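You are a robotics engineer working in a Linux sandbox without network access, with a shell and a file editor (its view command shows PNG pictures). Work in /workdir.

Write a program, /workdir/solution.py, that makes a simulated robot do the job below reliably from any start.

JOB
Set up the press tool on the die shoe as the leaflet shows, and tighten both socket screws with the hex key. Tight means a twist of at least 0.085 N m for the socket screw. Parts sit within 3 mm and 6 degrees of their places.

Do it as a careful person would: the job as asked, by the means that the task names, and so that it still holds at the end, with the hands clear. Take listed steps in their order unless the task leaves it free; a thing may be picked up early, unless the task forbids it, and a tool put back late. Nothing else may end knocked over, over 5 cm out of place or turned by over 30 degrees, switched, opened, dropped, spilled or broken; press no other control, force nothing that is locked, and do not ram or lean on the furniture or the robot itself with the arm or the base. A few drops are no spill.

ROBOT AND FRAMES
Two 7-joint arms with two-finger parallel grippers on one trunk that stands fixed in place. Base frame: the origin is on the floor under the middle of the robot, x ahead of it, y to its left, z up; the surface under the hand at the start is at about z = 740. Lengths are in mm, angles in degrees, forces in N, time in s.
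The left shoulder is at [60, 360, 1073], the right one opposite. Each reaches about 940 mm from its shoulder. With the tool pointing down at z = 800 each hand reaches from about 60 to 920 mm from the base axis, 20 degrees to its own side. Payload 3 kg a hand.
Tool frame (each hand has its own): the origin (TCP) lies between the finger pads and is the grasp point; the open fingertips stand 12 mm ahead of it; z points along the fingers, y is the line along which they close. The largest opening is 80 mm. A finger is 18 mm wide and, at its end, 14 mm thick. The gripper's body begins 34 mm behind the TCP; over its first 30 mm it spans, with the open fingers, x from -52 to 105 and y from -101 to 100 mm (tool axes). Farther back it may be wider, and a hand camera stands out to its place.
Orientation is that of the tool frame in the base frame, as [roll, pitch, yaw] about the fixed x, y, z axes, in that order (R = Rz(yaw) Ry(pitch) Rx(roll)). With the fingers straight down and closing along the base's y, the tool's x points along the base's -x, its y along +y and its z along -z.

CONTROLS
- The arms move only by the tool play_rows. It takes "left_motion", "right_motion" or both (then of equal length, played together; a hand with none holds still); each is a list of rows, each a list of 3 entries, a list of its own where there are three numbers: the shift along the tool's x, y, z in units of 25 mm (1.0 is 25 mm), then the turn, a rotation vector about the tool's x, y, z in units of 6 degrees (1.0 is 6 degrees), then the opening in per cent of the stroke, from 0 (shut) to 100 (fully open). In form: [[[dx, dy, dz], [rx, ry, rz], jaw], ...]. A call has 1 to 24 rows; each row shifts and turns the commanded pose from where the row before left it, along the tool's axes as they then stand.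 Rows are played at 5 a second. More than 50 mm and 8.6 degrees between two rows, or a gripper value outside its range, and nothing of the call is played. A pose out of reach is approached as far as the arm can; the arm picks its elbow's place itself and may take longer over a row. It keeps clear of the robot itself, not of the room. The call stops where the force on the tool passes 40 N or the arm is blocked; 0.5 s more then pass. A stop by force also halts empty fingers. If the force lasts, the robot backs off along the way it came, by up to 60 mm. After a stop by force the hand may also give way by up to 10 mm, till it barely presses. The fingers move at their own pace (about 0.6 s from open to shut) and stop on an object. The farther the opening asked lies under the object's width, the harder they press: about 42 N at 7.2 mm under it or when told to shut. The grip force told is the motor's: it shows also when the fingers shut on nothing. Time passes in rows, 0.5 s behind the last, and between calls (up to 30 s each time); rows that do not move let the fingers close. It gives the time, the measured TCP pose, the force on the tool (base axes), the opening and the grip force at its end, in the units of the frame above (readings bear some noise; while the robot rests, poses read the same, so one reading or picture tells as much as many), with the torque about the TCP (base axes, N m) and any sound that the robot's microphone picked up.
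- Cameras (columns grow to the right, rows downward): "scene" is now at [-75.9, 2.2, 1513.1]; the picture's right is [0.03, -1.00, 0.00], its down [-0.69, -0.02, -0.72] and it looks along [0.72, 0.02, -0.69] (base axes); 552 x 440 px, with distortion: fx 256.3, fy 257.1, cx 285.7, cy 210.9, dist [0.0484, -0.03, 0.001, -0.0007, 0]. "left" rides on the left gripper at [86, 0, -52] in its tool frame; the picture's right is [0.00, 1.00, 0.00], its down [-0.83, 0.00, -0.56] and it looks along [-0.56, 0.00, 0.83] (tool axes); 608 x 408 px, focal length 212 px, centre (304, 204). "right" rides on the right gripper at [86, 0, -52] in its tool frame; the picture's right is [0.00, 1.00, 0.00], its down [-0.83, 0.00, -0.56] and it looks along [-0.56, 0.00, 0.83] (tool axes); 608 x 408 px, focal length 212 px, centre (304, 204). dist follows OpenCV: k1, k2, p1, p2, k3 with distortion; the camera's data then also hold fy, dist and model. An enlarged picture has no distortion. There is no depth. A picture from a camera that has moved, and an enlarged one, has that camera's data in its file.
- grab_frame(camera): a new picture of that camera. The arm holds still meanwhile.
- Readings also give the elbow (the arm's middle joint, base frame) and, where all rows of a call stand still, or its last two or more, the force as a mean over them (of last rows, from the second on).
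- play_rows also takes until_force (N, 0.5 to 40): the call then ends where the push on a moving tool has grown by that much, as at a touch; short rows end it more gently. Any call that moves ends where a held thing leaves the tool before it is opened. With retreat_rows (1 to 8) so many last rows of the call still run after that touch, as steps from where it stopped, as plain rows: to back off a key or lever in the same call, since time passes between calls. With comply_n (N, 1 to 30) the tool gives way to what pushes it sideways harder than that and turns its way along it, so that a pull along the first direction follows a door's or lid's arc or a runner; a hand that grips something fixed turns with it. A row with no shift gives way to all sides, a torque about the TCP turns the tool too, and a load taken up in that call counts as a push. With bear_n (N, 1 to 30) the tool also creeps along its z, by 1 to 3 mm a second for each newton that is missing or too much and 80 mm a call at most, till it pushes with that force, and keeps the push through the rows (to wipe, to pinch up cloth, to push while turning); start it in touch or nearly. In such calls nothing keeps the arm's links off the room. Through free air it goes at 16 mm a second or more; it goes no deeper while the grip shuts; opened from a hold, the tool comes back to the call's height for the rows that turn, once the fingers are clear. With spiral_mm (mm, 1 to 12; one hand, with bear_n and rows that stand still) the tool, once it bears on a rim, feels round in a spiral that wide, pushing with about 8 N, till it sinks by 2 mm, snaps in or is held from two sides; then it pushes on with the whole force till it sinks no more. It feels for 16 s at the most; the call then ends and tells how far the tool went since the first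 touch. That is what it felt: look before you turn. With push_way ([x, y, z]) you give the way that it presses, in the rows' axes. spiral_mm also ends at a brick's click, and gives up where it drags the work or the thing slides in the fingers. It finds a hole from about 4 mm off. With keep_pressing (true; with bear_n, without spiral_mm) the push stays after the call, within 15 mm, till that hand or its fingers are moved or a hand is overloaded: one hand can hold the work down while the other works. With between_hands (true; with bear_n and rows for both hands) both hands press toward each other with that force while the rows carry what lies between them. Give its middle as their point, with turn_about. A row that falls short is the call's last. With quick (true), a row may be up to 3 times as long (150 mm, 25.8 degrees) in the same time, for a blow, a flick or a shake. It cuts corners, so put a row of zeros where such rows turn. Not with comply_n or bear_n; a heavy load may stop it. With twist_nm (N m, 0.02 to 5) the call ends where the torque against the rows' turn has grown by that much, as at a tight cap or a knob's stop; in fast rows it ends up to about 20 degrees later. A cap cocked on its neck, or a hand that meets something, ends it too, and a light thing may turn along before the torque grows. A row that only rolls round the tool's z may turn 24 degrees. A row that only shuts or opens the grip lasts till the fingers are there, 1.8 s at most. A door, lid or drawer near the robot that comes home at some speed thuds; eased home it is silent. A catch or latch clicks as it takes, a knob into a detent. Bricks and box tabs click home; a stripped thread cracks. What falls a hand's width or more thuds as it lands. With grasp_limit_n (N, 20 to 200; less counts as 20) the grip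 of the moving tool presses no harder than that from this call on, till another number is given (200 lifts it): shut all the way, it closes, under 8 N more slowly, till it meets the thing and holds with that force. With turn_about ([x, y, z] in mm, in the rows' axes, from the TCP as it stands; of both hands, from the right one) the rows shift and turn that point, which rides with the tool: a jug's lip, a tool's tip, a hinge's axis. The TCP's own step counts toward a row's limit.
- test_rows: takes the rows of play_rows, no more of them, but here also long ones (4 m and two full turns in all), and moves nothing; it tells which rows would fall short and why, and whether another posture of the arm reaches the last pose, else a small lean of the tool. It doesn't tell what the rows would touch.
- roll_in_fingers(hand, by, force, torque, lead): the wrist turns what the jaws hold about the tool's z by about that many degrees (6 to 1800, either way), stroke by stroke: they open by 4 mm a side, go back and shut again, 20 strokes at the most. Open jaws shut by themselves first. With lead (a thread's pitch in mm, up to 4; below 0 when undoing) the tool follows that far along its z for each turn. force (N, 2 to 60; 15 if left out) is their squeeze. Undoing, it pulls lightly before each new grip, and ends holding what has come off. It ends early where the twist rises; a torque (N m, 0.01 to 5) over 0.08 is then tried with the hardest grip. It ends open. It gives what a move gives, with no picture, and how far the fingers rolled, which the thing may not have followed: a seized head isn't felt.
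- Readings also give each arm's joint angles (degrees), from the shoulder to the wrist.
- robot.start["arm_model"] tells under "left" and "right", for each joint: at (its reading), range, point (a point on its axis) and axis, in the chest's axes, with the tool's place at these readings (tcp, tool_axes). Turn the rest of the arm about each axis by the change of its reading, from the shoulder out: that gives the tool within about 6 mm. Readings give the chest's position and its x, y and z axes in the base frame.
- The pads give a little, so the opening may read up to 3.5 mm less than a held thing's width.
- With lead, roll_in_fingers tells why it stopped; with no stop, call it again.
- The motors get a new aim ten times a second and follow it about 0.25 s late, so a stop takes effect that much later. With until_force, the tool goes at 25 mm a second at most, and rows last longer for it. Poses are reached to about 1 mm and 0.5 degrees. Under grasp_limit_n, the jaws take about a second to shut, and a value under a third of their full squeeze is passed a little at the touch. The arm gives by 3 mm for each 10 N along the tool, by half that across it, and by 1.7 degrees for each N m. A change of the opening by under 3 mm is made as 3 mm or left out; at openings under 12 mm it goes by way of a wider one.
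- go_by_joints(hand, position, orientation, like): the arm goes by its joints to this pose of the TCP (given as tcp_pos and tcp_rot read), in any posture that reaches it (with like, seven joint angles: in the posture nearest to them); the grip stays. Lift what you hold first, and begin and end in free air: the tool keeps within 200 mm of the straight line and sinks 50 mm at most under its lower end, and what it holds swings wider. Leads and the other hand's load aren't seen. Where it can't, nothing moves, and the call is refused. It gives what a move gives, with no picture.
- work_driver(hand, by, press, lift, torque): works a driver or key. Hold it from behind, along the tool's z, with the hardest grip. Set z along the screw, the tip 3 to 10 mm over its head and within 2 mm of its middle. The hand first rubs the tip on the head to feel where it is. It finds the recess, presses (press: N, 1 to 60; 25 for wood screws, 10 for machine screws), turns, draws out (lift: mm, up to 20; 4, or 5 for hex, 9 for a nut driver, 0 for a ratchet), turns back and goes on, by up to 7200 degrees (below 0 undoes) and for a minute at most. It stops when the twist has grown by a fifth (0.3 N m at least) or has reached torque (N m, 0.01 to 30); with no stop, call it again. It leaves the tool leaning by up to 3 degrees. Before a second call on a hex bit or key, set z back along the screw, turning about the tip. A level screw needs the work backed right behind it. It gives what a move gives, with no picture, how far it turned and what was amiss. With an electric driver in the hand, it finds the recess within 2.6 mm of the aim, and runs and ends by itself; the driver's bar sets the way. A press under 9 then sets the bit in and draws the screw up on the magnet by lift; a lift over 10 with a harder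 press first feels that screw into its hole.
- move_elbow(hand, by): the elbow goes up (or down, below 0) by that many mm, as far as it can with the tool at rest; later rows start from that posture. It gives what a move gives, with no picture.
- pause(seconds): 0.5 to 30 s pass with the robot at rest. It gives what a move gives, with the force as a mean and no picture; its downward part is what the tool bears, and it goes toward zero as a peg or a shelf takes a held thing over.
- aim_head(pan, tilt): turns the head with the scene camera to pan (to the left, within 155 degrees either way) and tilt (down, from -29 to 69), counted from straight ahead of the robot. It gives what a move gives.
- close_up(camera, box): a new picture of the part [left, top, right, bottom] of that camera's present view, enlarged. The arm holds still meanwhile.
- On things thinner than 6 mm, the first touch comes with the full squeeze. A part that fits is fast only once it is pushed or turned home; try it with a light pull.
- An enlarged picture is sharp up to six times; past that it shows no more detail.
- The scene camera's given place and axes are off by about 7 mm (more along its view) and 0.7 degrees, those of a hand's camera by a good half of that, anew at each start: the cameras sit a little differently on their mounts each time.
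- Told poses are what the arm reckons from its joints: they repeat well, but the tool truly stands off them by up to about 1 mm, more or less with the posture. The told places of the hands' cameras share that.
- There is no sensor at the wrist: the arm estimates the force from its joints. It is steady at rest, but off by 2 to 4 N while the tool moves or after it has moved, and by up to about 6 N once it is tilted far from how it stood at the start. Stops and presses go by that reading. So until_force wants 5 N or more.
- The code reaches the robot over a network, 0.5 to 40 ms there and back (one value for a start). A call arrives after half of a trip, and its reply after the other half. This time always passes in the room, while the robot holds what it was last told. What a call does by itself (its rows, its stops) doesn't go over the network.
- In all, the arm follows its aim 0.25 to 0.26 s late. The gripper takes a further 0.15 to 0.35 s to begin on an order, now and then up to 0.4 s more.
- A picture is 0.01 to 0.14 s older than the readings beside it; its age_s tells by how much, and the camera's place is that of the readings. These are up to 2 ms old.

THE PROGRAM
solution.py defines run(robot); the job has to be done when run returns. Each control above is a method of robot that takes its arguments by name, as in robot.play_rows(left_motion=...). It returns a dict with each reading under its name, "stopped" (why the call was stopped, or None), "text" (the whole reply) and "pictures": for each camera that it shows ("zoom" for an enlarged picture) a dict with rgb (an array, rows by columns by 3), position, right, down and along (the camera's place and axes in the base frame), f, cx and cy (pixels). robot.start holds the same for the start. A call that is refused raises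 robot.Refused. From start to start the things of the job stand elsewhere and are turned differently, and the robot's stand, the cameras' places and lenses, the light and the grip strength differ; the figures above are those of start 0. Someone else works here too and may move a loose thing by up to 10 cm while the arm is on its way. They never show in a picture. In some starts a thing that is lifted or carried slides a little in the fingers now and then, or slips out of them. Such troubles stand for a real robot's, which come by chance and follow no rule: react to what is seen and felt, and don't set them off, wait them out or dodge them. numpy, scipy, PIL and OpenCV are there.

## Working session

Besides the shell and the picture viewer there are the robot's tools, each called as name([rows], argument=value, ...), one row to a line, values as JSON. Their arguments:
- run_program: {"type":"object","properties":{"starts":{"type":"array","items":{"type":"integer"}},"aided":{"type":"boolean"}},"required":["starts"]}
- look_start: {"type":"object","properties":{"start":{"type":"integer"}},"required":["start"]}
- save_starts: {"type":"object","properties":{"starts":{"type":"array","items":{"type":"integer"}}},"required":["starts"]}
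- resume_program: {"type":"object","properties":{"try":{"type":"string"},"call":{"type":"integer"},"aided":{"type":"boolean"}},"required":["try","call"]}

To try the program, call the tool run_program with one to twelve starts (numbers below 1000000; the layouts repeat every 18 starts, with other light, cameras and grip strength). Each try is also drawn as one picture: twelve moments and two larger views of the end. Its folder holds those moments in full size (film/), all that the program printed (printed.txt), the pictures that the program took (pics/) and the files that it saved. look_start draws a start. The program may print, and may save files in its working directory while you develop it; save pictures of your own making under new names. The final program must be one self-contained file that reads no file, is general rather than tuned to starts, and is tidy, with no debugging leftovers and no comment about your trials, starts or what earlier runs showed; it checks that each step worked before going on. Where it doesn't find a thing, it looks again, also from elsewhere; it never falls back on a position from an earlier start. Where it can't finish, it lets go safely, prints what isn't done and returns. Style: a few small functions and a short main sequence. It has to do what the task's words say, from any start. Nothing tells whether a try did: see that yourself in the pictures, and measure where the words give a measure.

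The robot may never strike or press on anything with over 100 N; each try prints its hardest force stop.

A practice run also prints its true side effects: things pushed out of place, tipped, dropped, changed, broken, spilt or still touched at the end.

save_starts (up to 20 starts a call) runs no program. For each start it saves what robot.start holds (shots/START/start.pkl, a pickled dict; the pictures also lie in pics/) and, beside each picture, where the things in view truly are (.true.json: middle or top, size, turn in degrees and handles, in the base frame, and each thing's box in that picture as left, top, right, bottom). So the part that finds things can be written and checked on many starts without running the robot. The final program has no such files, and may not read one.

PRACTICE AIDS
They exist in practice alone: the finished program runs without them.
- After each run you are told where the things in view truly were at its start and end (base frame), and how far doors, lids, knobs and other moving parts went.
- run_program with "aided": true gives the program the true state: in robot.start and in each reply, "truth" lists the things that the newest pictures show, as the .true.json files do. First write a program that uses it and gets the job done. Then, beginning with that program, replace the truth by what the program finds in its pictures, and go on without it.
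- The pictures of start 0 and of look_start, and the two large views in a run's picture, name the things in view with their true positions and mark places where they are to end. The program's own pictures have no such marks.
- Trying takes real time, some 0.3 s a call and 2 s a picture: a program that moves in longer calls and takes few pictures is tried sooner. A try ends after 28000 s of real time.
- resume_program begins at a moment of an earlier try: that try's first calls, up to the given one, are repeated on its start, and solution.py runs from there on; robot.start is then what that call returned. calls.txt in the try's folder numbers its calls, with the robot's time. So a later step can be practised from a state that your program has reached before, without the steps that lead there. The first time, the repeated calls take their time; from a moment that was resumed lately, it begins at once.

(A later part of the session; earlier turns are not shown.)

```bash
cd /workdir; cat dev/p2_arm.py
```

```text
# ---- Moving

class Arm:
    """An arm with its hand camera. Moves are given for its tip: the TCP, or the foot of what it holds."""

    def __init__(self, robot, side):
        self.robot, self.side, self.sign = robot, side, 1 if side == 'left' else -1
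        self.mount, self.twist = np.array([86.4, 0., -52.]), np.eye(3)
        self.tip, self.tilt, self.held, self.load, self.shoe = np.zeros(3), 0., 0., (0., 0.), np.full(4, np.inf)
        self.read(robot.start)
        self.jaw = min(80., self.width)

    def read(self, reply):
        self.pos = np.array(reply[self.side + '_tcp_pos'], float)
        self.rot = Rotation.from_euler('xyz', reply[self.side + '_tcp_rot'], degrees=True).as_matrix()
        self.width, self.torque = reply[self.side + '_gripper_width'], reply[self.side + '_ft_torque'][2]
        self.joints = np.array(reply[self.side + '_joint angles'])
        self.yaw = self.wrap(np.degrees(np.arctan2(-self.rot[0, 1], self.rot[1, 1])))

    @property
    def point(self):
        return self.pos + self.rot @ self.tip

    def wrap(self, yaw):
        """The same yaw, as near as can be to the middle of the wrist's range."""
        return (yaw + 45 * self.sign + 180) % 360 - 180 - 45 * self.sign

    def turns_to(self, yaw):
        return abs(self.wrap(yaw) + 45 * self.sign) <= 140

    def outward(self, point):
        return np.r_[point[:2] - [60, 360 * self.sign], 0]

    def lean(self, point, below=0.):
        """How far the tool has to lean outward for a tip, so far below the TCP, to reach the point."""
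        length = 210 + below
        reach = np.sqrt(max(0, 719 ** 2 - (point[2] + length - 1073) ** 2)) + 85
        return np.degrees(np.clip((np.linalg.norm(self.outward(point)) - reach) / length, 0, .7))

    def reaches(self, point):
        out = self.outward(point)
        return self.lean(point) < 6 and abs(out[1]) < 1.3 * out[0]

    def site(self, x, y, z):
        """A point given from the middle of the shoe's top, as this arm has measured the shoe."""
        return self.shoe[:3] + turn([0, 0, self.shoe[3] - 90]) @ [x, y, z]

    def play(self, rows, **options):
        """Plays the rows and tells whether they ran to their end."""
        rows = [[list(np.divide(shift, 25)), list(np.divide(spin, 6)), self.jaw / .8] for shift, spin in rows]
        for i in range(0, len(rows), 24):
            reply = self.robot.play_rows(**{self.side + '_motion': rows[i:i + 24]}, **options)
            self.read(reply)
            if self.width < self.held - 3:
                self.held, self.tip = 0., np.zeros(3)
                raise Trouble('it slipped out of the fingers')
            if reply['stopped']:
                return False
        return True

    def stay(self, count, **options):
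        return self.play([(0 * UP, 0 * UP)] * count, **options)

    def through(self, points, yaw, tilt=0.):
        """Rows that take the tip through the points while the hand turns evenly to the yaw, the tilt and the lean needed."""
        first, last = self.angles(), self.angles(points[-1], yaw, tilt)
        pos, rot, rows = self.pos, self.rot, []
        for point, angles in zip(points, np.linspace(first, last, len(points) + 1)[1:]):
            aim = turn(angles[2:]) @ down(*angles[:2])
            shift = np.round(rot.T @ (point - aim @ self.tip - pos), 1)
            spin = np.round(Rotation.from_matrix(rot.T @ aim).as_rotvec(degrees=True), 1)
            pos, rot = pos + rot @ shift, rot @ turn(spin)
            rows.append((shift, spin))
        return rows

    def angles(self, goal=None, yaw=0., tilt=0.):
        """The hand's yaw, tilt and lean (a rotation vector): at a goal, or as it stands."""
        if goal is None:
            return np.r_[self.yaw, self.tilt, Rotation.from_matrix(self.rot @ down(self.yaw, self.tilt).T).as_rotvec(degrees=True)]
        out = self.outward(goal)
        return np.r_[yaw, tilt, np.cross(out, UP) / np.linalg.norm(out) * self.lean(goal, self.tip[2]) * (tilt == 0)]

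    def rows(self, goal, yaw, tilt, step):
        count = max(1, np.linalg.norm(goal - self.point) / step, np.linalg.norm(self.angles(goal, yaw, tilt) - self.angles()) / 6.5)
        return self.through(np.linspace(self.point, goal, int(np.ceil(count)) + 1)[1:], yaw, tilt)

    def move(self, goal, yaw=None, tilt=0., step=35.):
        """Goes straight to the goal through free air."""
        goal, yaw = np.array(goal, float), self.yaw if yaw is None else self.wrap(yaw)
        for _ in range(3):
            rows = self.rows(goal, yaw, tilt, step) + [(0 * UP, 0 * UP)]
            self.tilt = tilt
            if not self.play(rows) or np.linalg.norm(self.point - goal) < 1.5:
                break
        if np.linalg.norm(self.point - goal) > 10:
            raise Trouble(f'the {self.side} arm did not get to {goal.round()}')

    def lower(self, goal, force=6., step=5.):
        """Goes slowly toward the goal till it touches, and tells how far above the goal it ended."""
        self.play(self.rows(np.array(goal, float), self.yaw, self.tilt, step), until_force=force)
        return self.point[2] - goal[2]

    def unwind(self):
        """Brings the joints back to an easy posture at the same pose if the shoulder has wound up."""
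        out = self.outward(self.pos)
        bearing = -self.sign * np.degrees(np.arctan2(out[1], out[0]))
        if abs(self.joints[0] - bearing) > 75 and not self.held:
            note('unwind', self.joints)
            self.rise(CLEAR + 170)
            orientation = Rotation.from_matrix(self.rot).as_euler('xyz', degrees=True)
            like = [bearing, 20, 0, 110, 0, 60, bearing + self.sign * self.yaw]
            self.read(self.robot.go_by_joints(hand=self.side, position=list(self.pos), orientation=list(orientation), like=like))
            note('unwound', self.joints)

    def rise(self, height, step=35.):
        if self.point[2] < height - 2:
            self.move([*self.point[:2], height], tilt=self.tilt, step=step)

    def clear(self, point):
        """How high the TCP has to be here to pass over everything and to turn in front of the leaflet."""
        return np.clip(BENCH + 35 + 1.73 * (point[0] - self.shoe[0]), CLEAR, CLEAR + 120)

    def travel(self, goal, yaw, height=0.):
        """Goes up to the height, or as high as the hand has to be, then across and on to the goal."""
        height = max(height, self.clear(self.pos) - self.tip[2], self.clear(goal) - self.tip[2])
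        self.rise(height)
        self.move([*goal[:2], max(height, goal[2])], yaw)
        if goal[2] < height:
            self.move(goal, yaw)

    def grip(self, opening):
        self.jaw, self.held = float(opening), 0.
        if opening:
            self.tip = np.zeros(3)
        self.stay(2)

    def look(self, centre=None, half=20.):
        """A picture of the box round the centre, or the whole picture."""
        lens = np.array([[0., 1., 0.], [-.8266, 0., -.5628], [-.5628, 0., .8266]]).T
        camera = View(None, self.pos + self.rot @ self.mount, self.rot @ lens @ self.twist, 212., [304, 204])
        box = [0, 0, 608, 408]
        if centre is not None:
            corners = np.clip(camera.project(centre + half * (np.indices((2, 2, 2)).reshape(3, -1).T * 2 - 1)), 0, box[2:])
            box = np.r_[np.floor(corners.min(0)), np.ceil(corners.max(0))] if np.ptp(corners, axis=0).min() > 15 else box
        picture = self.robot.close_up(camera=self.side, box=[int(b) for b in box])['pictures']['zoom']
        axes = np.stack([picture['right'], picture['down'], picture['along']], 1)
        return View(picture['rgb'], camera.pos, axes @ self.twist, picture['f'], [picture['cx'], picture['cy']])

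    def in_hand(self, view):
        """The view as from a hand that points straight down at the origin, as it stands now."""
        level = down() @ self.rot.T
        return [View(view.rgb, level @ (view.pos - self.pos), level @ view.axes, view.f, view.centre)]


def calibrate(arm, shoe):
    """Measures the shoe, and how the hand camera sits on its mount, from five sides."""
    shots = []
    for x, y, z, yaw in (-20, 40, 150, 0), (0, 0, 110, -70), (10, -30, 80, 0), (-35, 0, 130, 90), (20, 0, 70, 90):
        arm.move(shoe[:3] + [x, -y * arm.sign, z], -yaw * arm.sign)
        shots.append((arm.look(shoe[:3] + [15, 0, 0], np.array([35, 72, 0])), arm.rot))

    def views(x):
        return [View(v.rgb, v.pos + rot @ x[:3], v.axes @ turn(x[3:6]), v.f, v.centre) for v, rot in shots]

    def holes(pose):
        return pose[:3] + (SHOE_HOLES * [1, 1, 0]) @ turn([0, 0, pose[3]]).T

    def misses(x):
        return np.ravel([(v.project(holes(x[6:])) - pixels) * 150 / v.f for v, pixels in zip(views(x), seen)])

    pattern = SHOE._replace(grain=1.4, edges=SHOE.edges[(abs(SHOE.edges[:, :2] + [0, 5]) < [70, 45]).all(1)])
    x = np.r_[np.zeros(6), shoe[:4]]
    for span in 14, 3, 1:
        seen = [v.project(holes(fit([v], pattern, np.r_[x[6:], 0], [span, span, span / 2, 1, 0])[0])) for v in views(x)]
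        x = least_squares(lambda x: np.r_[misses(x), 3 * (x[8] - shoe[2])], x, loss='soft_l1', f_scale=.3).x
    if misses(x).std() > .6:
        raise Trouble(f'the {arm.side} camera could not measure the shoe')
    arm.mount, arm.twist, arm.shoe = arm.mount + x[:3], arm.twist @ turn(x[3:6]), x[6:]
    note('cal', arm.side, x, misses(x).std())


def hand(opening):
    """Fingers, body and camera as boxes: from x, to x, half width, height of the underside over the TCP."""
    return np.array([[-9, 9, opening / 2 + 15, -12], [-11, 11, opening / 2 + 27, 10], [-25, 25, 103, 33],
                     [-52, -25, 17, 45], [70, 112, 15, 30], [25, 85, 8, 66]])


def gaps(origin, yaw, boxes, points):
    """How far each of the ground's points is beside each box, and how far under it."""
    back, front, side, under = boxes.T
    x, y, z = ((points - origin) @ down(yaw)).T[:, :, None]
    return np.maximum(np.maximum(back - x, x - front), abs(y) - side), z + under


def room(points, tcp, yaw, opening):
    """The least gap between the hand and the ground's points."""
    return np.maximum(*gaps(tcp, yaw, hand(opening), points[points[:, 2] > tcp[2] - 9])).min(initial=99)
```

```bash
cd /workdir; sed -n 236,320p dev/p3_job.py
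```

```text
            note('grasp', arm.side, tcp, yaw, opening)
            tried.append((tcp, opening))
            arm.jaw = opening
            if abs(arm.wrap(yaw) - arm.yaw) > 12:
                arm.rise(arm.clear(tcp))
            arm.move([*tcp[:2], arm.pos[2]], yaw)
            short = arm.lower(tcp, 8)
            note('short %.1f' % short)
            if short < max(3, thing.part.hold - 3 if thing.part in PLATES else thing.lying * thing.part.shape.width / 2 - 1.5):
                break
            arm.rise(height)
        else:
            if not thing.upright:
                self.mirages += [thing] * thing.lying
                self.drag(arm, thing)
            raise Trouble(f'the fingers meet something beside the {thing.part.name}')
        arm.grip(0)
        length, width = thing.part.shape[:2]
        if arm.width < (2 if thing.lying else max(2, opening - 20)):
            self.mirages.append(thing)
            raise Trouble(f'the fingers did not get the {thing.part.name}')
        arm.held = min(arm.width, 4.5) if thing.lying else arm.width
        arm.load = np.maximum(width, length * (np.ones(2) if thing.lying else abs(axis_of(thing.pose) @ arm.rot)[:2])) / 2
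        arm.tip = arm.rot.T @ (2 * thing.pose[:3] - thing.top - arm.pos) * [not thing.upright and thing.part is not SHANK_PLATE, 0, 1]

    def pick(self, part, takers):
        """Finds a loose part of the kind and grips it. Returns the arm and the thing as it lies."""
        for thing in self.candidates(part):
            arm = self.use(min(self.arms, key=lambda arm: np.linalg.norm(arm.outward(thing.top)) + (
                5000 if not arm.reaches(thing.top) else 100 * takers.get(self.other(arm), 10) if thing.lying else 1000 * (arm not in takers))))
            self.things = [t for t in self.things if t is not thing]
            for _, yaw, arm.jaw in self.grasps(arm, thing)[:1]:
                thing = self.inspect(arm, thing, yaw, thing.top[2] + 50)
                if thing.part.name == part.name and thing.score > (LIKELY if thing.lying else SURE):
                    if thing.upright and part.sunk:
                        self.emptied.append(np.r_[thing.pose[:2], BOARD])
                    self.take(arm, thing, self.grasps(arm, thing))
                    return arm, thing
                self.things += [thing] * int(thing.score > SURE)
        raise Failure(f'the {part.name} is not in sight')

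    def carry(self, arm, goal, yaw, sag=0.):
        """Takes what the hand holds to over the goal: low over the ground, and by the open bench in front of the shoe."""
        ground, yaw, front = self.obstacles(), arm.wrap(yaw), np.r_[min(goal[0], arm.shoe[0] - 100), goal[1:]]
        corners = np.vstack([ground.route(arm.point, front, min(arm.load) + 18, arm.shoe), goal])
        marks = np.r_[0, np.linalg.norm(np.diff(corners[:, :2], axis=0), axis=1).cumsum()]
        count = int(max(marks[-1] / 16, np.linalg.norm(arm.angles(goal, yaw) - arm.angles()) / 6)) + 2
        path = np.stack([np.interp(np.linspace(0, marks[-1], count), marks, values) for values in corners.T], 1)
        lean = max(arm.lean(point, arm.tip[2]) for point in corners)
        boxes = np.vstack([hand(arm.width) - [arm.tip[0], arm.tip[0], 0, 2 * lean - arm.tip[2]], [-arm.load[0], *arm.load, -sag]])
        for point, heading in zip(path, np.linspace(arm.yaw, yaw, count)):
            beside, under = gaps(point, heading, boxes, ground.around(point, (150, 150), 3).reshape(-1, 3))
            point[2] += 9 - under[beside < 10].min()
        ahead = np.arange(count) - np.arange(count)[:, None]
        path[:, 2] = (path[:, 2] - np.maximum(0, np.maximum(22 * (ahead - 1), -8 * (ahead + 1)))).max(1)
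        note('carry', corners[:, :2].round().tolist(), (path[:, 2] - ground.at(path)).round().astype(int).tolist())
        arm.rise(path[0, 2], 7)
        if arm.point[2] > path[0, 2] + 8:
            arm.lower(path[0], 10)
        if not arm.play(arm.through(path[1:], yaw)):
            raise Trouble('the hand met something on its way')

    def set_down(self, arm, thing):
        """Puts what the hand holds on the free bench in front of the shoe, where both arms reach it."""
        spot = arm.site(-142, 0, BENCH - SHOE_TOP)
        yaw = 90 * round((arm.yaw - thing.pose[3]) / 90) - 90 * (thing.part is FALLEN_KEY) if thing.lying else headings(arm, thing.part)[-1]
        self.carry(arm, spot, yaw, 0 if thing.upright else abs(axis_of(thing.pose)[2]) * thing.part.shape.length / 2)
        arm.lower(spot + 8 * UP)
        arm.lower(spot - 3 * UP, 5, 2)
        note('set down', arm.point)
        self.things.append(Thing(thing.part, np.r_[arm.point + thing.top - thing.pose[:3], 90, 90 * thing.upright], 1.))
        self.lost = None if thing.upright else arm.point
        arm.grip(min(80, arm.width + 14))
        arm.rise(CLEAR + 20)

    def hand_over(self, giver, thing):
        """Turns a part that was lying upright and lets the other hand take it by its top."""
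        taker, part, yaw = self.other(giver), thing.part, -90 * giver.sign
        tilt = np.degrees(np.arccos(-axis_of(thing.pose) @ giver.rot[:, 2]))
        spot = giver.site(-150, 0, max(160, 112 - giver.tip[0]))
        self.carry(giver, spot, yaw, 5)
        giver.tip = giver.tip - [0, 0, part.shape.width / 2]
        giver.move(spot, yaw)
        giver.move(spot, yaw, tilt)
        taker.unwind()
```

```bash
cd /workdir; cat dev/p1_eye.py
```

```text
"""Sets up the press tool on the die shoe in the leaflet's order and tightens its screws with the hex key.

Lengths are in mm, angles in degrees. A pose is (x, y, z of a thing's middle, yaw, pitch of its long axis).
"""
from collections import namedtuple
from contextlib import contextmanager, suppress
from itertools import product

import cv2
import numpy as np
from scipy import ndimage
from scipy.optimize import least_squares
from scipy.spatial.transform import Rotation

UP = np.array([0., 0., 1.])
BENCH = 740.
BOARD, SHOE_TOP = BENCH + 26, BENCH + 28    # the tops of the parts board and of the die shoe
CLEAR = BENCH + 142                         # with the TCP this high, the hand passes over everything
SOCKET = 4.6                                # how deep the key goes into a screw head
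SURE, LIKELY = .28, .2                      # the least score of a thing that is really there, and of one worth a try
# Colours against the picture's median: log red/green, log blue/green, log green.
TINTS = {'wood': (0, 0, 0), 'shade': (0, 0, -.5), 'steel': (-.13, .23, .1), 'black': (-.1, .2, -1.1),
         'blue': (-.41, .58, -.2), 'gold': (0, -.55, .25), 'orange': (.25, -.32, 0), 'red': (.69, .15, -.55)}


class Trouble(Exception):
    """A step went wrong and can be tried again."""


class Failure(Exception):
    """The job can't be finished."""


def turn(vector):
    return Rotation.from_rotvec(vector, degrees=True).as_matrix()


def down(yaw=0., tilt=0.):
    """The tool's axes with the fingers down and the camera toward -x, tilted camera down, then yawed."""
    return turn([0, 0, yaw]) @ turn([0, -tilt, 0]) @ np.diag([-1., 1., -1.])


def axis_of(pose):
    yaw, pitch = np.radians(pose[..., 3]), np.radians(pose[..., 4])
    return np.stack([np.cos(pitch) * np.cos(yaw), np.cos(pitch) * np.sin(yaw), np.sin(pitch)], -1)


# ---- Outlines: rows of edge point (along, across, facing), its tangent, and the end from which it shows (0: any)

Shape = namedtuple('Shape', 'length width height round grain edges slope', defaults=[0])    # slope: its pitch when it lies flat


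def columns(*values):
    return np.stack(np.broadcast_arrays(*values), 1).astype(np.float32)


def circle(radius):
    angles = np.linspace(0, 2 * np.pi, int(2 * radius) * 2 + 4, endpoint=False) + .1
    return radius * np.cos(angles), radius * np.sin(angles), -np.sin(angles), np.cos(angles)


def turned(profile, bore=0):
    """A round part from its profile of (depth under the top, radius)."""
    length, edges = profile[-1][0], []
    for (d0, r0), (d1, r1) in zip(profile, profile[1:]):
        depths = np.arange(d0 + .75, d1, max(1.5, length / 40))
        radii = np.interp(depths, [d0, d1], [r0, r1])
        edges += [columns(length / 2 - depths, side * radii, 0, 1, side * (r0 - r1) / (d1 - d0), 0, 0)
                  for side in (-1, 1) if d1 - d0 > 1.5]
    rims = {depth: max(r for d, r in profile if d == depth) for depth, _ in profile}
    for depth, radius, outer in [(d, r, True) for d, r in rims.items()] + [(0, bore, False), (length, bore, False)]:
        y, z, ty, tz = circle(radius)
        rim = columns(length / 2 - depth, y, z, 0, ty, tz, np.where((z > 0) & outer, 0, 1 if depth < 2 else -1))
        edges.append(rim[(radius > 0) & ((z > 0) | (depth < 2) | (depth == length))])
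    return Shape(length, 2 * max(rims.values()), length, True, 1.4, np.vstack(edges), 85 * (rims[0] - rims[length]) / length)


def dowel(radius, length, face, chamfer, bore=0):
    """A round part that is chamfered alike at both ends. A slender chamfer shows no rim where it begins."""
    shape = turned([(0, face), (chamfer, radius), (length - chamfer, radius), (length, face)], bore)
    return shape._replace(edges=shape.edges[(shape.edges[:, 3] != 0) | (abs(shape.edges[:, 0]) > length / 2 - 1.5)])


def lines(*ends):
    """Straight edges, each given as its two ends and the end of the thing from which it shows."""
    return np.vstack([columns(*np.linspace(a, b, max(14, int(np.ptp([a, b], axis=0).max() / 6))).T, *np.subtract(b, a) / np.linalg.norm(np.subtract(b, a)), end) for a, b, end in ends])


def plate(length, width, height, holes, middle=0):
    """The top face of a plate with holes at (along, across, radius). Its own middle may lie off the line across = 0."""
    x, y, z = length / 2, width / 2, height / 2
    edges = [lines(((5 - x, s * y, z), (x - 5, s * y, z), 0), ((s * x, 5 - y, z), (s * x, y - 5, z), 0)) for s in (-1, 1)]
    edges = [edge + np.float32([0, middle, 0, 0, 0, 0, 0]) for edge in edges]
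    for along, across, radius in holes:
        x, y, tx, ty = circle(radius)
        edges.append(columns(along + x, across + y, z, tx, ty, 0, 0))
    return Shape(length, width, height, False, 3., np.vstack(edges))


def ring(radius):
    """The rim of a hole."""
    x, y, tx, ty = circle(2 * radius)
    return Shape(2 * radius, 2 * radius, 0, False, .7, columns(x / 2, y / 2, 0, tx, ty, 0, 0))


def above(shape, depth):
    """What shows of an upright round part that stands so deep in a hole."""
    return shape._replace(edges=shape.edges[shape.edges[:, 0] > depth - shape.length / 2])


# ---- Seeing

class View:
    """A picture with its camera."""

    def __init__(self, rgb, pos, axes, f, centre):
        self.rgb, self.pos, self.axes, self.f, self.centre, self.cache = rgb, pos, axes, f, np.array(centre), {}

    def project(self, points):
        q = (np.asarray(points) - self.pos) @ self.axes
        return self.centre + self.f * q[..., :2] / np.maximum(q[..., 2:], 1.)

    def edges(self, shrink):
        """Each pixel's edge direction as a doubled angle, weighted by how clear the edge is, and a layer of ones."""
        if shrink not in self.cache:
            image = np.log(self.rgb + 20., dtype=np.float32)
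            image = cv2.resize(image, None, fx=1 / shrink, fy=1 / shrink, interpolation=cv2.INTER_AREA)
            image = cv2.GaussianBlur(image, (0, 0), .8)
            slope = (cv2.Sobel(image, -1, 1, 0) + 1j * cv2.Sobel(image, -1, 0, 1)) / 8
            field = (slope ** 2).sum(2) / (ndimage.maximum_filter((abs(slope) ** 2).sum(2), 3) + .04 ** 2)
            self.cache[shrink] = np.dstack([field.real, field.imag, np.ones(field.shape)]).astype(np.float32)
        return self.cache[shrink]

    def mask(self, tints):
        """The pixels that have one of the tints, and a layer of ones."""
        if 'labels' not in self.cache:
            image = (cv2.GaussianBlur(self.rgb, (0, 0), .8) + 8.) / (np.median(self.rgb, (0, 1)) + 8.)
            red, green, blue = np.log(image, dtype=np.float32).transpose(2, 0, 1)
            gaps = [(red - green - r) ** 2 + (blue - green - b) ** 2 + .09 * (green - g) ** 2 for r, b, g in TINTS.values()]
            self.cache['labels'] = np.argmin(gaps, 0)
        mask = np.isin(self.cache['labels'], [list(TINTS).index(tint) for tint in tints.split()])
        return np.dstack([mask, np.ones(mask.shape)]).astype(np.float32)


def lookup(image, pixels):
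    return cv2.remap(image, (pixels - .5).astype(np.float32), None, cv2.INTER_LINEAR)


def score(views, shape, poses, grain):
    """How well the outline lies on the pictures' edges at each of the poses, from 0 to 1."""
    if len(poses) > 2000:
        return np.concatenate([score(views, shape, poses[i:i + 2000], grain) for i in range(0, len(poses), 2000)])
    total = seen = wanted = 0
    along, edges = axis_of(poses), shape.edges[::int(np.ceil(grain))]
    for view in views:
        eye = view.pos - poses[:, :3]
        across = np.cross(eye if shape.round else UP, along)
        across /= np.linalg.norm(across, axis=1, keepdims=True) + 1e-9
        frame = (np.stack([along, across, np.cross(along, across)], 1) @ view.axes).astype(np.float32)
        points = edges[:, :3] @ frame - (eye @ view.axes).astype(np.float32)[:, None]
        tangents = edges[:, 3:6] @ frame
        rays = points[..., :2] / np.maximum(points[..., 2:], 1)
        tx, ty = (tangents[..., i] - rays[..., i] * tangents[..., 2] for i in (0, 1))
        shrink = 2 ** max(0, round(2 * np.log2(grain * view.f / np.linalg.norm(eye, axis=1).mean())) / 2)
        field = lookup(view.edges(shrink), (rays * view.f + view.centre) / shrink)
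        match = (field[..., 0] * (ty * ty - tx * tx) - field[..., 1] * 2 * tx * ty) / (tx * tx + ty * ty + 1e-9)
        shown = edges[:, 6] * (eye * along).sum(1, keepdims=True) >= 0
        total, seen, wanted = total + (match * shown).sum(1), seen + (field[..., 2] * shown).sum(1), wanted + shown.sum(1)
    return total / np.maximum(seen, .6 * wanted)


def fit(views, shape, guess, spans, fine=.15):
    """The best pose within the spans round a guess, searched from coarse to fine, and its score."""
    random = np.random.default_rng(0)
    spans = np.array(spans, float)
    per_mm = np.r_[1, 1, 1, [115 / shape.length] * 2] * (spans > 0)
    count = int(np.clip(np.prod(2 * spans[spans > 0] / per_mm[spans > 0] / shape.grain + 1), 200, 100000))
    poses = guess + random.uniform(-1, 1, (count, 5)) * spans
    for step in np.geomspace(shape.grain, fine / 4, 10):
        scores = score(views, shape, poses, max(step, fine))
        best = poses[np.argsort(-scores)[:12]]
        poses = np.vstack([best, np.repeat(best, 4 * np.count_nonzero(spans), 0)])
        poses[12:] += random.normal(0, .7 * step, poses[12:].shape) * per_mm
    return best[0], scores.max()


def fit_lying(views, shape, guess, spans, fine=.15):
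    """As fit, either end up. The score also asks for both sides and the ends, which a mere straight edge lacks."""
    guesses = guess, guess * [1, 1, 1, 1, -1] + [0, 0, 0, 180, 2 * shape.slope]
    pose, match = max((fit(views, shape, guess, spans, fine) for guess in guesses), key=lambda result: result[1])
    if not shape.round:
        return pose, match
    side = np.sign(shape.edges[:, 1]) * shape.edges[:, 3]
    return pose, .6 * (match + min(score(views, shape._replace(edges=shape.edges[side == s]), pose[None], 2 * fine)[0] for s in (-1, 0, 1)))


def fit_leaning(views, shape, foot):
    """As fit_lying, for a round part that leans any way with its foot near the point."""
    raised = shape._replace(edges=shape.edges + np.float32([shape.length / 2, 0, 0, 0, 0, 0, 0]))
    pose, _ = fit(views, raised, np.r_[foot, 0, 55], [3, 3, 2, 180, 30], .4)
    return fit_lying(views, shape, pose + np.r_[axis_of(pose) * shape.length / 2, 0, 0], [1, 1, 1, 2, 2], .4)


def tinted(views, tints, points):
    """The share of the views that show one of the tints at each point of a grid."""
    hits = sum(lookup(view.mask(tints), view.project(points)) for view in views)
    return hits[..., 0] / np.maximum(hits[..., 1], 2)


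class Ground:
    """How high things stand on the bench, from blocks given as (x, y, top, yaw, length, width)."""

    def __init__(self, blocks):
        self.heights = np.full((1600, 1300), BENCH, np.float32)
        for x, y, top, yaw, length, width in sorted(blocks, key=lambda block: block[2]):
            cv2.fillConvexPoly(self.heights, np.int32(cv2.boxPoints(((x, y + 800), (length, width), yaw))), top)

    def at(self, points, heights=None):
        return (self.heights if heights is None else heights)[(points[..., 1] + 800).astype(int), points[..., 0].astype(int)]

    def around(self, centre, half, step):
        """A grid of points on the ground."""
        grid = np.dstack(np.meshgrid(*(np.arange(c - h, c + h, step) for c, h in zip(centre, half))))
        return np.dstack([grid, self.at(grid)])

    def propped(self, feet, yaw, length, steepest):
        """The poses of a straight line that has its lower end at one of the feet and rests on what lies in its way."""
        reach = np.linspace(1, length - 3, 24)
        rises = self.at(feet[:, None] + np.outer(reach, turn([0, 0, yaw])[:, 0])) - feet[:, 2:]
        poses = columns(*feet.T, yaw, np.degrees(np.minimum(np.arctan2(rises, reach), np.arccos(reach / length)).max(1)))
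        poses[:, :3] += axis_of(poses) * length / 2
        return poses[(poses[:, 2] > self.at(poses) + 2) & (poses[:, 4] < steepest)]

    def route(self, start, goal, radius, shoe):
        """The corners of the way round the shoe on which a load of that radius hangs least high over the ground."""
        random = np.random.default_rng(0)
        corners = np.tile(np.linspace(start, goal, 4), (900, 1, 1))
        corners[:, 1:3] += random.uniform(-90, 90, (900, 2, 3)) * random.random((900, 1, 1))
        corners[:, 1:3, 0] = corners[:, 1:3, 0].clip(goal[0] - 30, max(start[0], goal[0] + 60))
        points = np.linspace(corners[:, :-1], corners[:, 1:], 25, axis=2)
        falls = self.at(points, ndimage.maximum_filter(self.heights, int(2 * radius))) - self.at(points) + 12
        falls += 100 * (abs(points[..., :2] - shoe[:2]) < (75, 145)).all(-1)
        return corners[(falls.mean(2) * np.linalg.norm(np.diff(corners[..., :2], axis=1), axis=2)).sum(1).argmin()]


def search(views, tints, shape, ground, area, pitch, lift):
    """The best few poses, with their scores, at the places that have about the right colour, so far over the ground."""
    step, height = shape.grain, shape.width if shape.round and not pitch else shape.height
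    grid, yaws = ground.around(*area, step), np.arange(0, 1 if pitch else 180, step * 115 / shape.length)
    places = grid[ndimage.gaussian_filter(tinted(views, tints, grid + (lift + height) * UP), shape.width / step / 4) > .12]
    places = places[places[:, 2] == BOARD] if lift else places
    poses = [columns(*(places + lift * UP).T, yaw, pitch) for yaw in yaws]
    if not pitch and not lift:
        poses += [ground.propped(places, yaw, shape.length, 78 if shape.round else 30) for yaw in np.r_[yaws, yaws + 180]]
    poses = np.vstack(poses)
    poses[:, :3] += axis_of(poses + [0, 0, 0, 0, 90 - pitch]) * height / 2
    scores, found = score(views, shape, poses, step) if len(poses) else [], []
    while len(found) < 4 and len(poses):
        guess = poses[scores.argmax()]
        found.append(fit(views, shape, guess, [2, 2, 2, 0, 0], .4) if pitch else fit_lying(views, shape, guess, [2, 2, 1.5 * step, 3, 3], .4))
        apart = np.linalg.norm(poses[:, :2] - guess[:2], axis=1) > max(shape.width, 0 if pitch else shape.length / 2)
        poses, scores = poses[apart], scores[apart]
    return found


# ---- The parts. hold: how much of the top the fingers take; sunk: how deep it stands in its holder; mouth and foot:
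# the heights over the shoe where its foot meets its guide and where it ends; hole: that guide's radius

class Part(namedtuple('Part', 'name tints shape hold sunk mouth foot hole')):
    __eq__, __hash__ = object.__eq__, object.__hash__


SMALL_BUTTON = Part('small die button', 'steel black', dowel(8.5, 24, 7.3, 1.25, 4.1), 7.5, 0, 0, -14, 8.7)
LARGE_BUTTON = Part('large die button', 'steel black', dowel(11, 24, 9.8, 1.25, 6.6), 7.5, 0, 0, -14, 11.2)
PIN = Part('gauge pin', 'black', dowel(4, 38, 3, 1.9), 12, 21, 0, -14, 4.2)
PILLAR = Part('guide pillar', 'steel', dowel(6, 110, 4.2, 3.3), 18, 21, 0, -23, 6.15)
SPRING = Part('die spring', 'blue', turned([(0, 10.5), (29.7, 10.5)], 7.4), 9, 0, 87, 15, 0)
SMALL_PUNCH = Part('small punch', 'gold', turned([(0, 6.5), (9, 6.5), (9, 4), (52, 4)]), 8, 21, 55.4, 12.4, 4.3)
LARGE_PUNCH = Part('large punch', 'gold', turned([(0, 9), (9, 9), (9, 6.3), (52, 6.3)]), 8, 21, 55.4, 12.4, 6.8)
SCREW = Part('socket screw', 'black', turned([(0, 4.85), (6, 4.85), (6, 3), (30, 3)], 2.7), 7, 15, 71, 54.5, 3.3)
GUIDE_HOLES = [(58, 0, 6.8), (-58, 0, 6.8)]
PUNCH_HOLES = [(26, 0, 4.3), (0, 0, 6.8), (-26, 0, 4.3)]
STRIPPER = Part('stripper plate', 'gold', plate(148, 44, 5, GUIDE_HOLES + PUNCH_HOLES), 7, 0, 87, 10, 0)
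PUNCH_PLATE = Part('punch plate', 'steel', plate(148, 44, 10, GUIDE_HOLES + PUNCH_HOLES + [(41, 0, 2.7), (-41, 0, 2.7)]), 12, 0, 87, 45.4, 0)
SHANK_PLATE = Part('shank plate', 'red', plate(148, 44, 7, GUIDE_HOLES + [(41, 0, 3.3), (-41, 0, 3.3)]), 9, 0, 87, 64.4, 0)
BUTTONS = SMALL_BUTTON, LARGE_BUTTON
PLATES = STRIPPER, PUNCH_PLATE, SHANK_PLATE
HANDLE = Part('hex key', 'orange gold', Shape(70, 16, 16, False, 1.4, np.vstack([lines(
    ((-28, 8 * s, 5.5), (28, 8 * s, 5.5), 0), ((-33.7 * s, -4, 7.75), (-33.7 * s, 4, 7.75), s),
    ((34.5 * s, -4, -7), (34.5 * s, 4, -7), s)) for s in (-1, 1)])), 17, 0, 0, 0, 3)
# The key when it lies on its side, from the middle of its handle along its shaft.
FALLEN_KEY = HANDLE._replace(shape=Shape(190, 5.8, 16, False, 1.4, np.vstack([lines(
    ((8 * s, -28, 5.5), (8 * s, 28, 5.5), 0), ((-12, 2.85 * s, 0), (-50, 2.85 * s, 0), 0),
    ((-52, 2.85 * s, 0), (-90, 2.85 * s, 0), 0)) for s in (-1, 1)]), 2))
# The held key from its tip: the end of the shaft, and the far edge of the handle, which tells how low it hangs.
KEY_TIP = Shape(95, 5.8, 95, True, .6, np.vstack([lines(
    ((0, 0, 1.3), (0, 1.3 * s, 1.3), 0), ((0, 1.5 * s, 0), (2, 2.85 * s, 0), 0), ((2, 2.85 * s, 0), (12, 2.85 * s, 0), 0),
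    ((102.75, 0, -33.7), (102.75, 4 * s, -33.7), 0)) for s in (-1, 1)]))
SHOE_HOLES = np.array([(58, 0, 6.15), (26, 0, 8.7), (0, 0, 11.2), (-26, 0, 8.7), (-58, 0, 6.15), (45, -40, 4.2), (-45, -40, 4.2)])
SHOE = plate(200, 98, 0, SHOE_HOLES, -5)
# What is fixed, as (x, y, top, length along y, width): the shoe, the two boards, the plates' rests and the shoe's bolts.
FIXED = [(5, 0, SHOE_TOP, 201, 98), (-38, -250, BOARD, 220, 294), (-38, 240, BENCH + 12, 178, 246),
         *((x, 240, BENCH + 22, 110, 26) for x in (-120, -35, 50)), *((x, y, SHOE_TOP + 5.5, 12, 12) for x in (-33, 43) for y in (-90, 90))]
# The room behind them in which the leaflet may stand; it leans back by 30 degrees.
LEAFLET = [(foot + 100 + .58 * height, y, BENCH + height + 5, length, 200)
           for foot, y, length in ((80, 90, 450), (130, -225, 180)) for height in range(0, 260, 10)]
ANGLES = [half + angle for half in (0, 180) for angle in (0, -15, 15, -30, 30, -45, 45, 90)]    # of the fingers to a lying part
TAPS = np.array([(0, 0), (1, 0), (-1, 0), (0, .8), (0, -.8), (2, 0), (-2, 0), (1.2, .9), (-1.2, -.9), (1.2, -.9), (-1.2, .9)])
PLAN = [(SMALL_BUTTON, 0, 26), (SMALL_BUTTON, 0, -26), (LARGE_BUTTON, 0, 0), (PIN, 40, 45), (PIN, 40, -45),
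        (PILLAR, 0, 58), (PILLAR, 0, -58), (STRIPPER, 0, 0), (SPRING, 0, 58), (SPRING, 0, -58), (PUNCH_PLATE, 0, 0),
        (SMALL_PUNCH, 0, 26), (SMALL_PUNCH, 0, -26), (LARGE_PUNCH, 0, 0), (SHANK_PLATE, 0, 0), (SCREW, 0, 41), (SCREW, 0, -41)]
```

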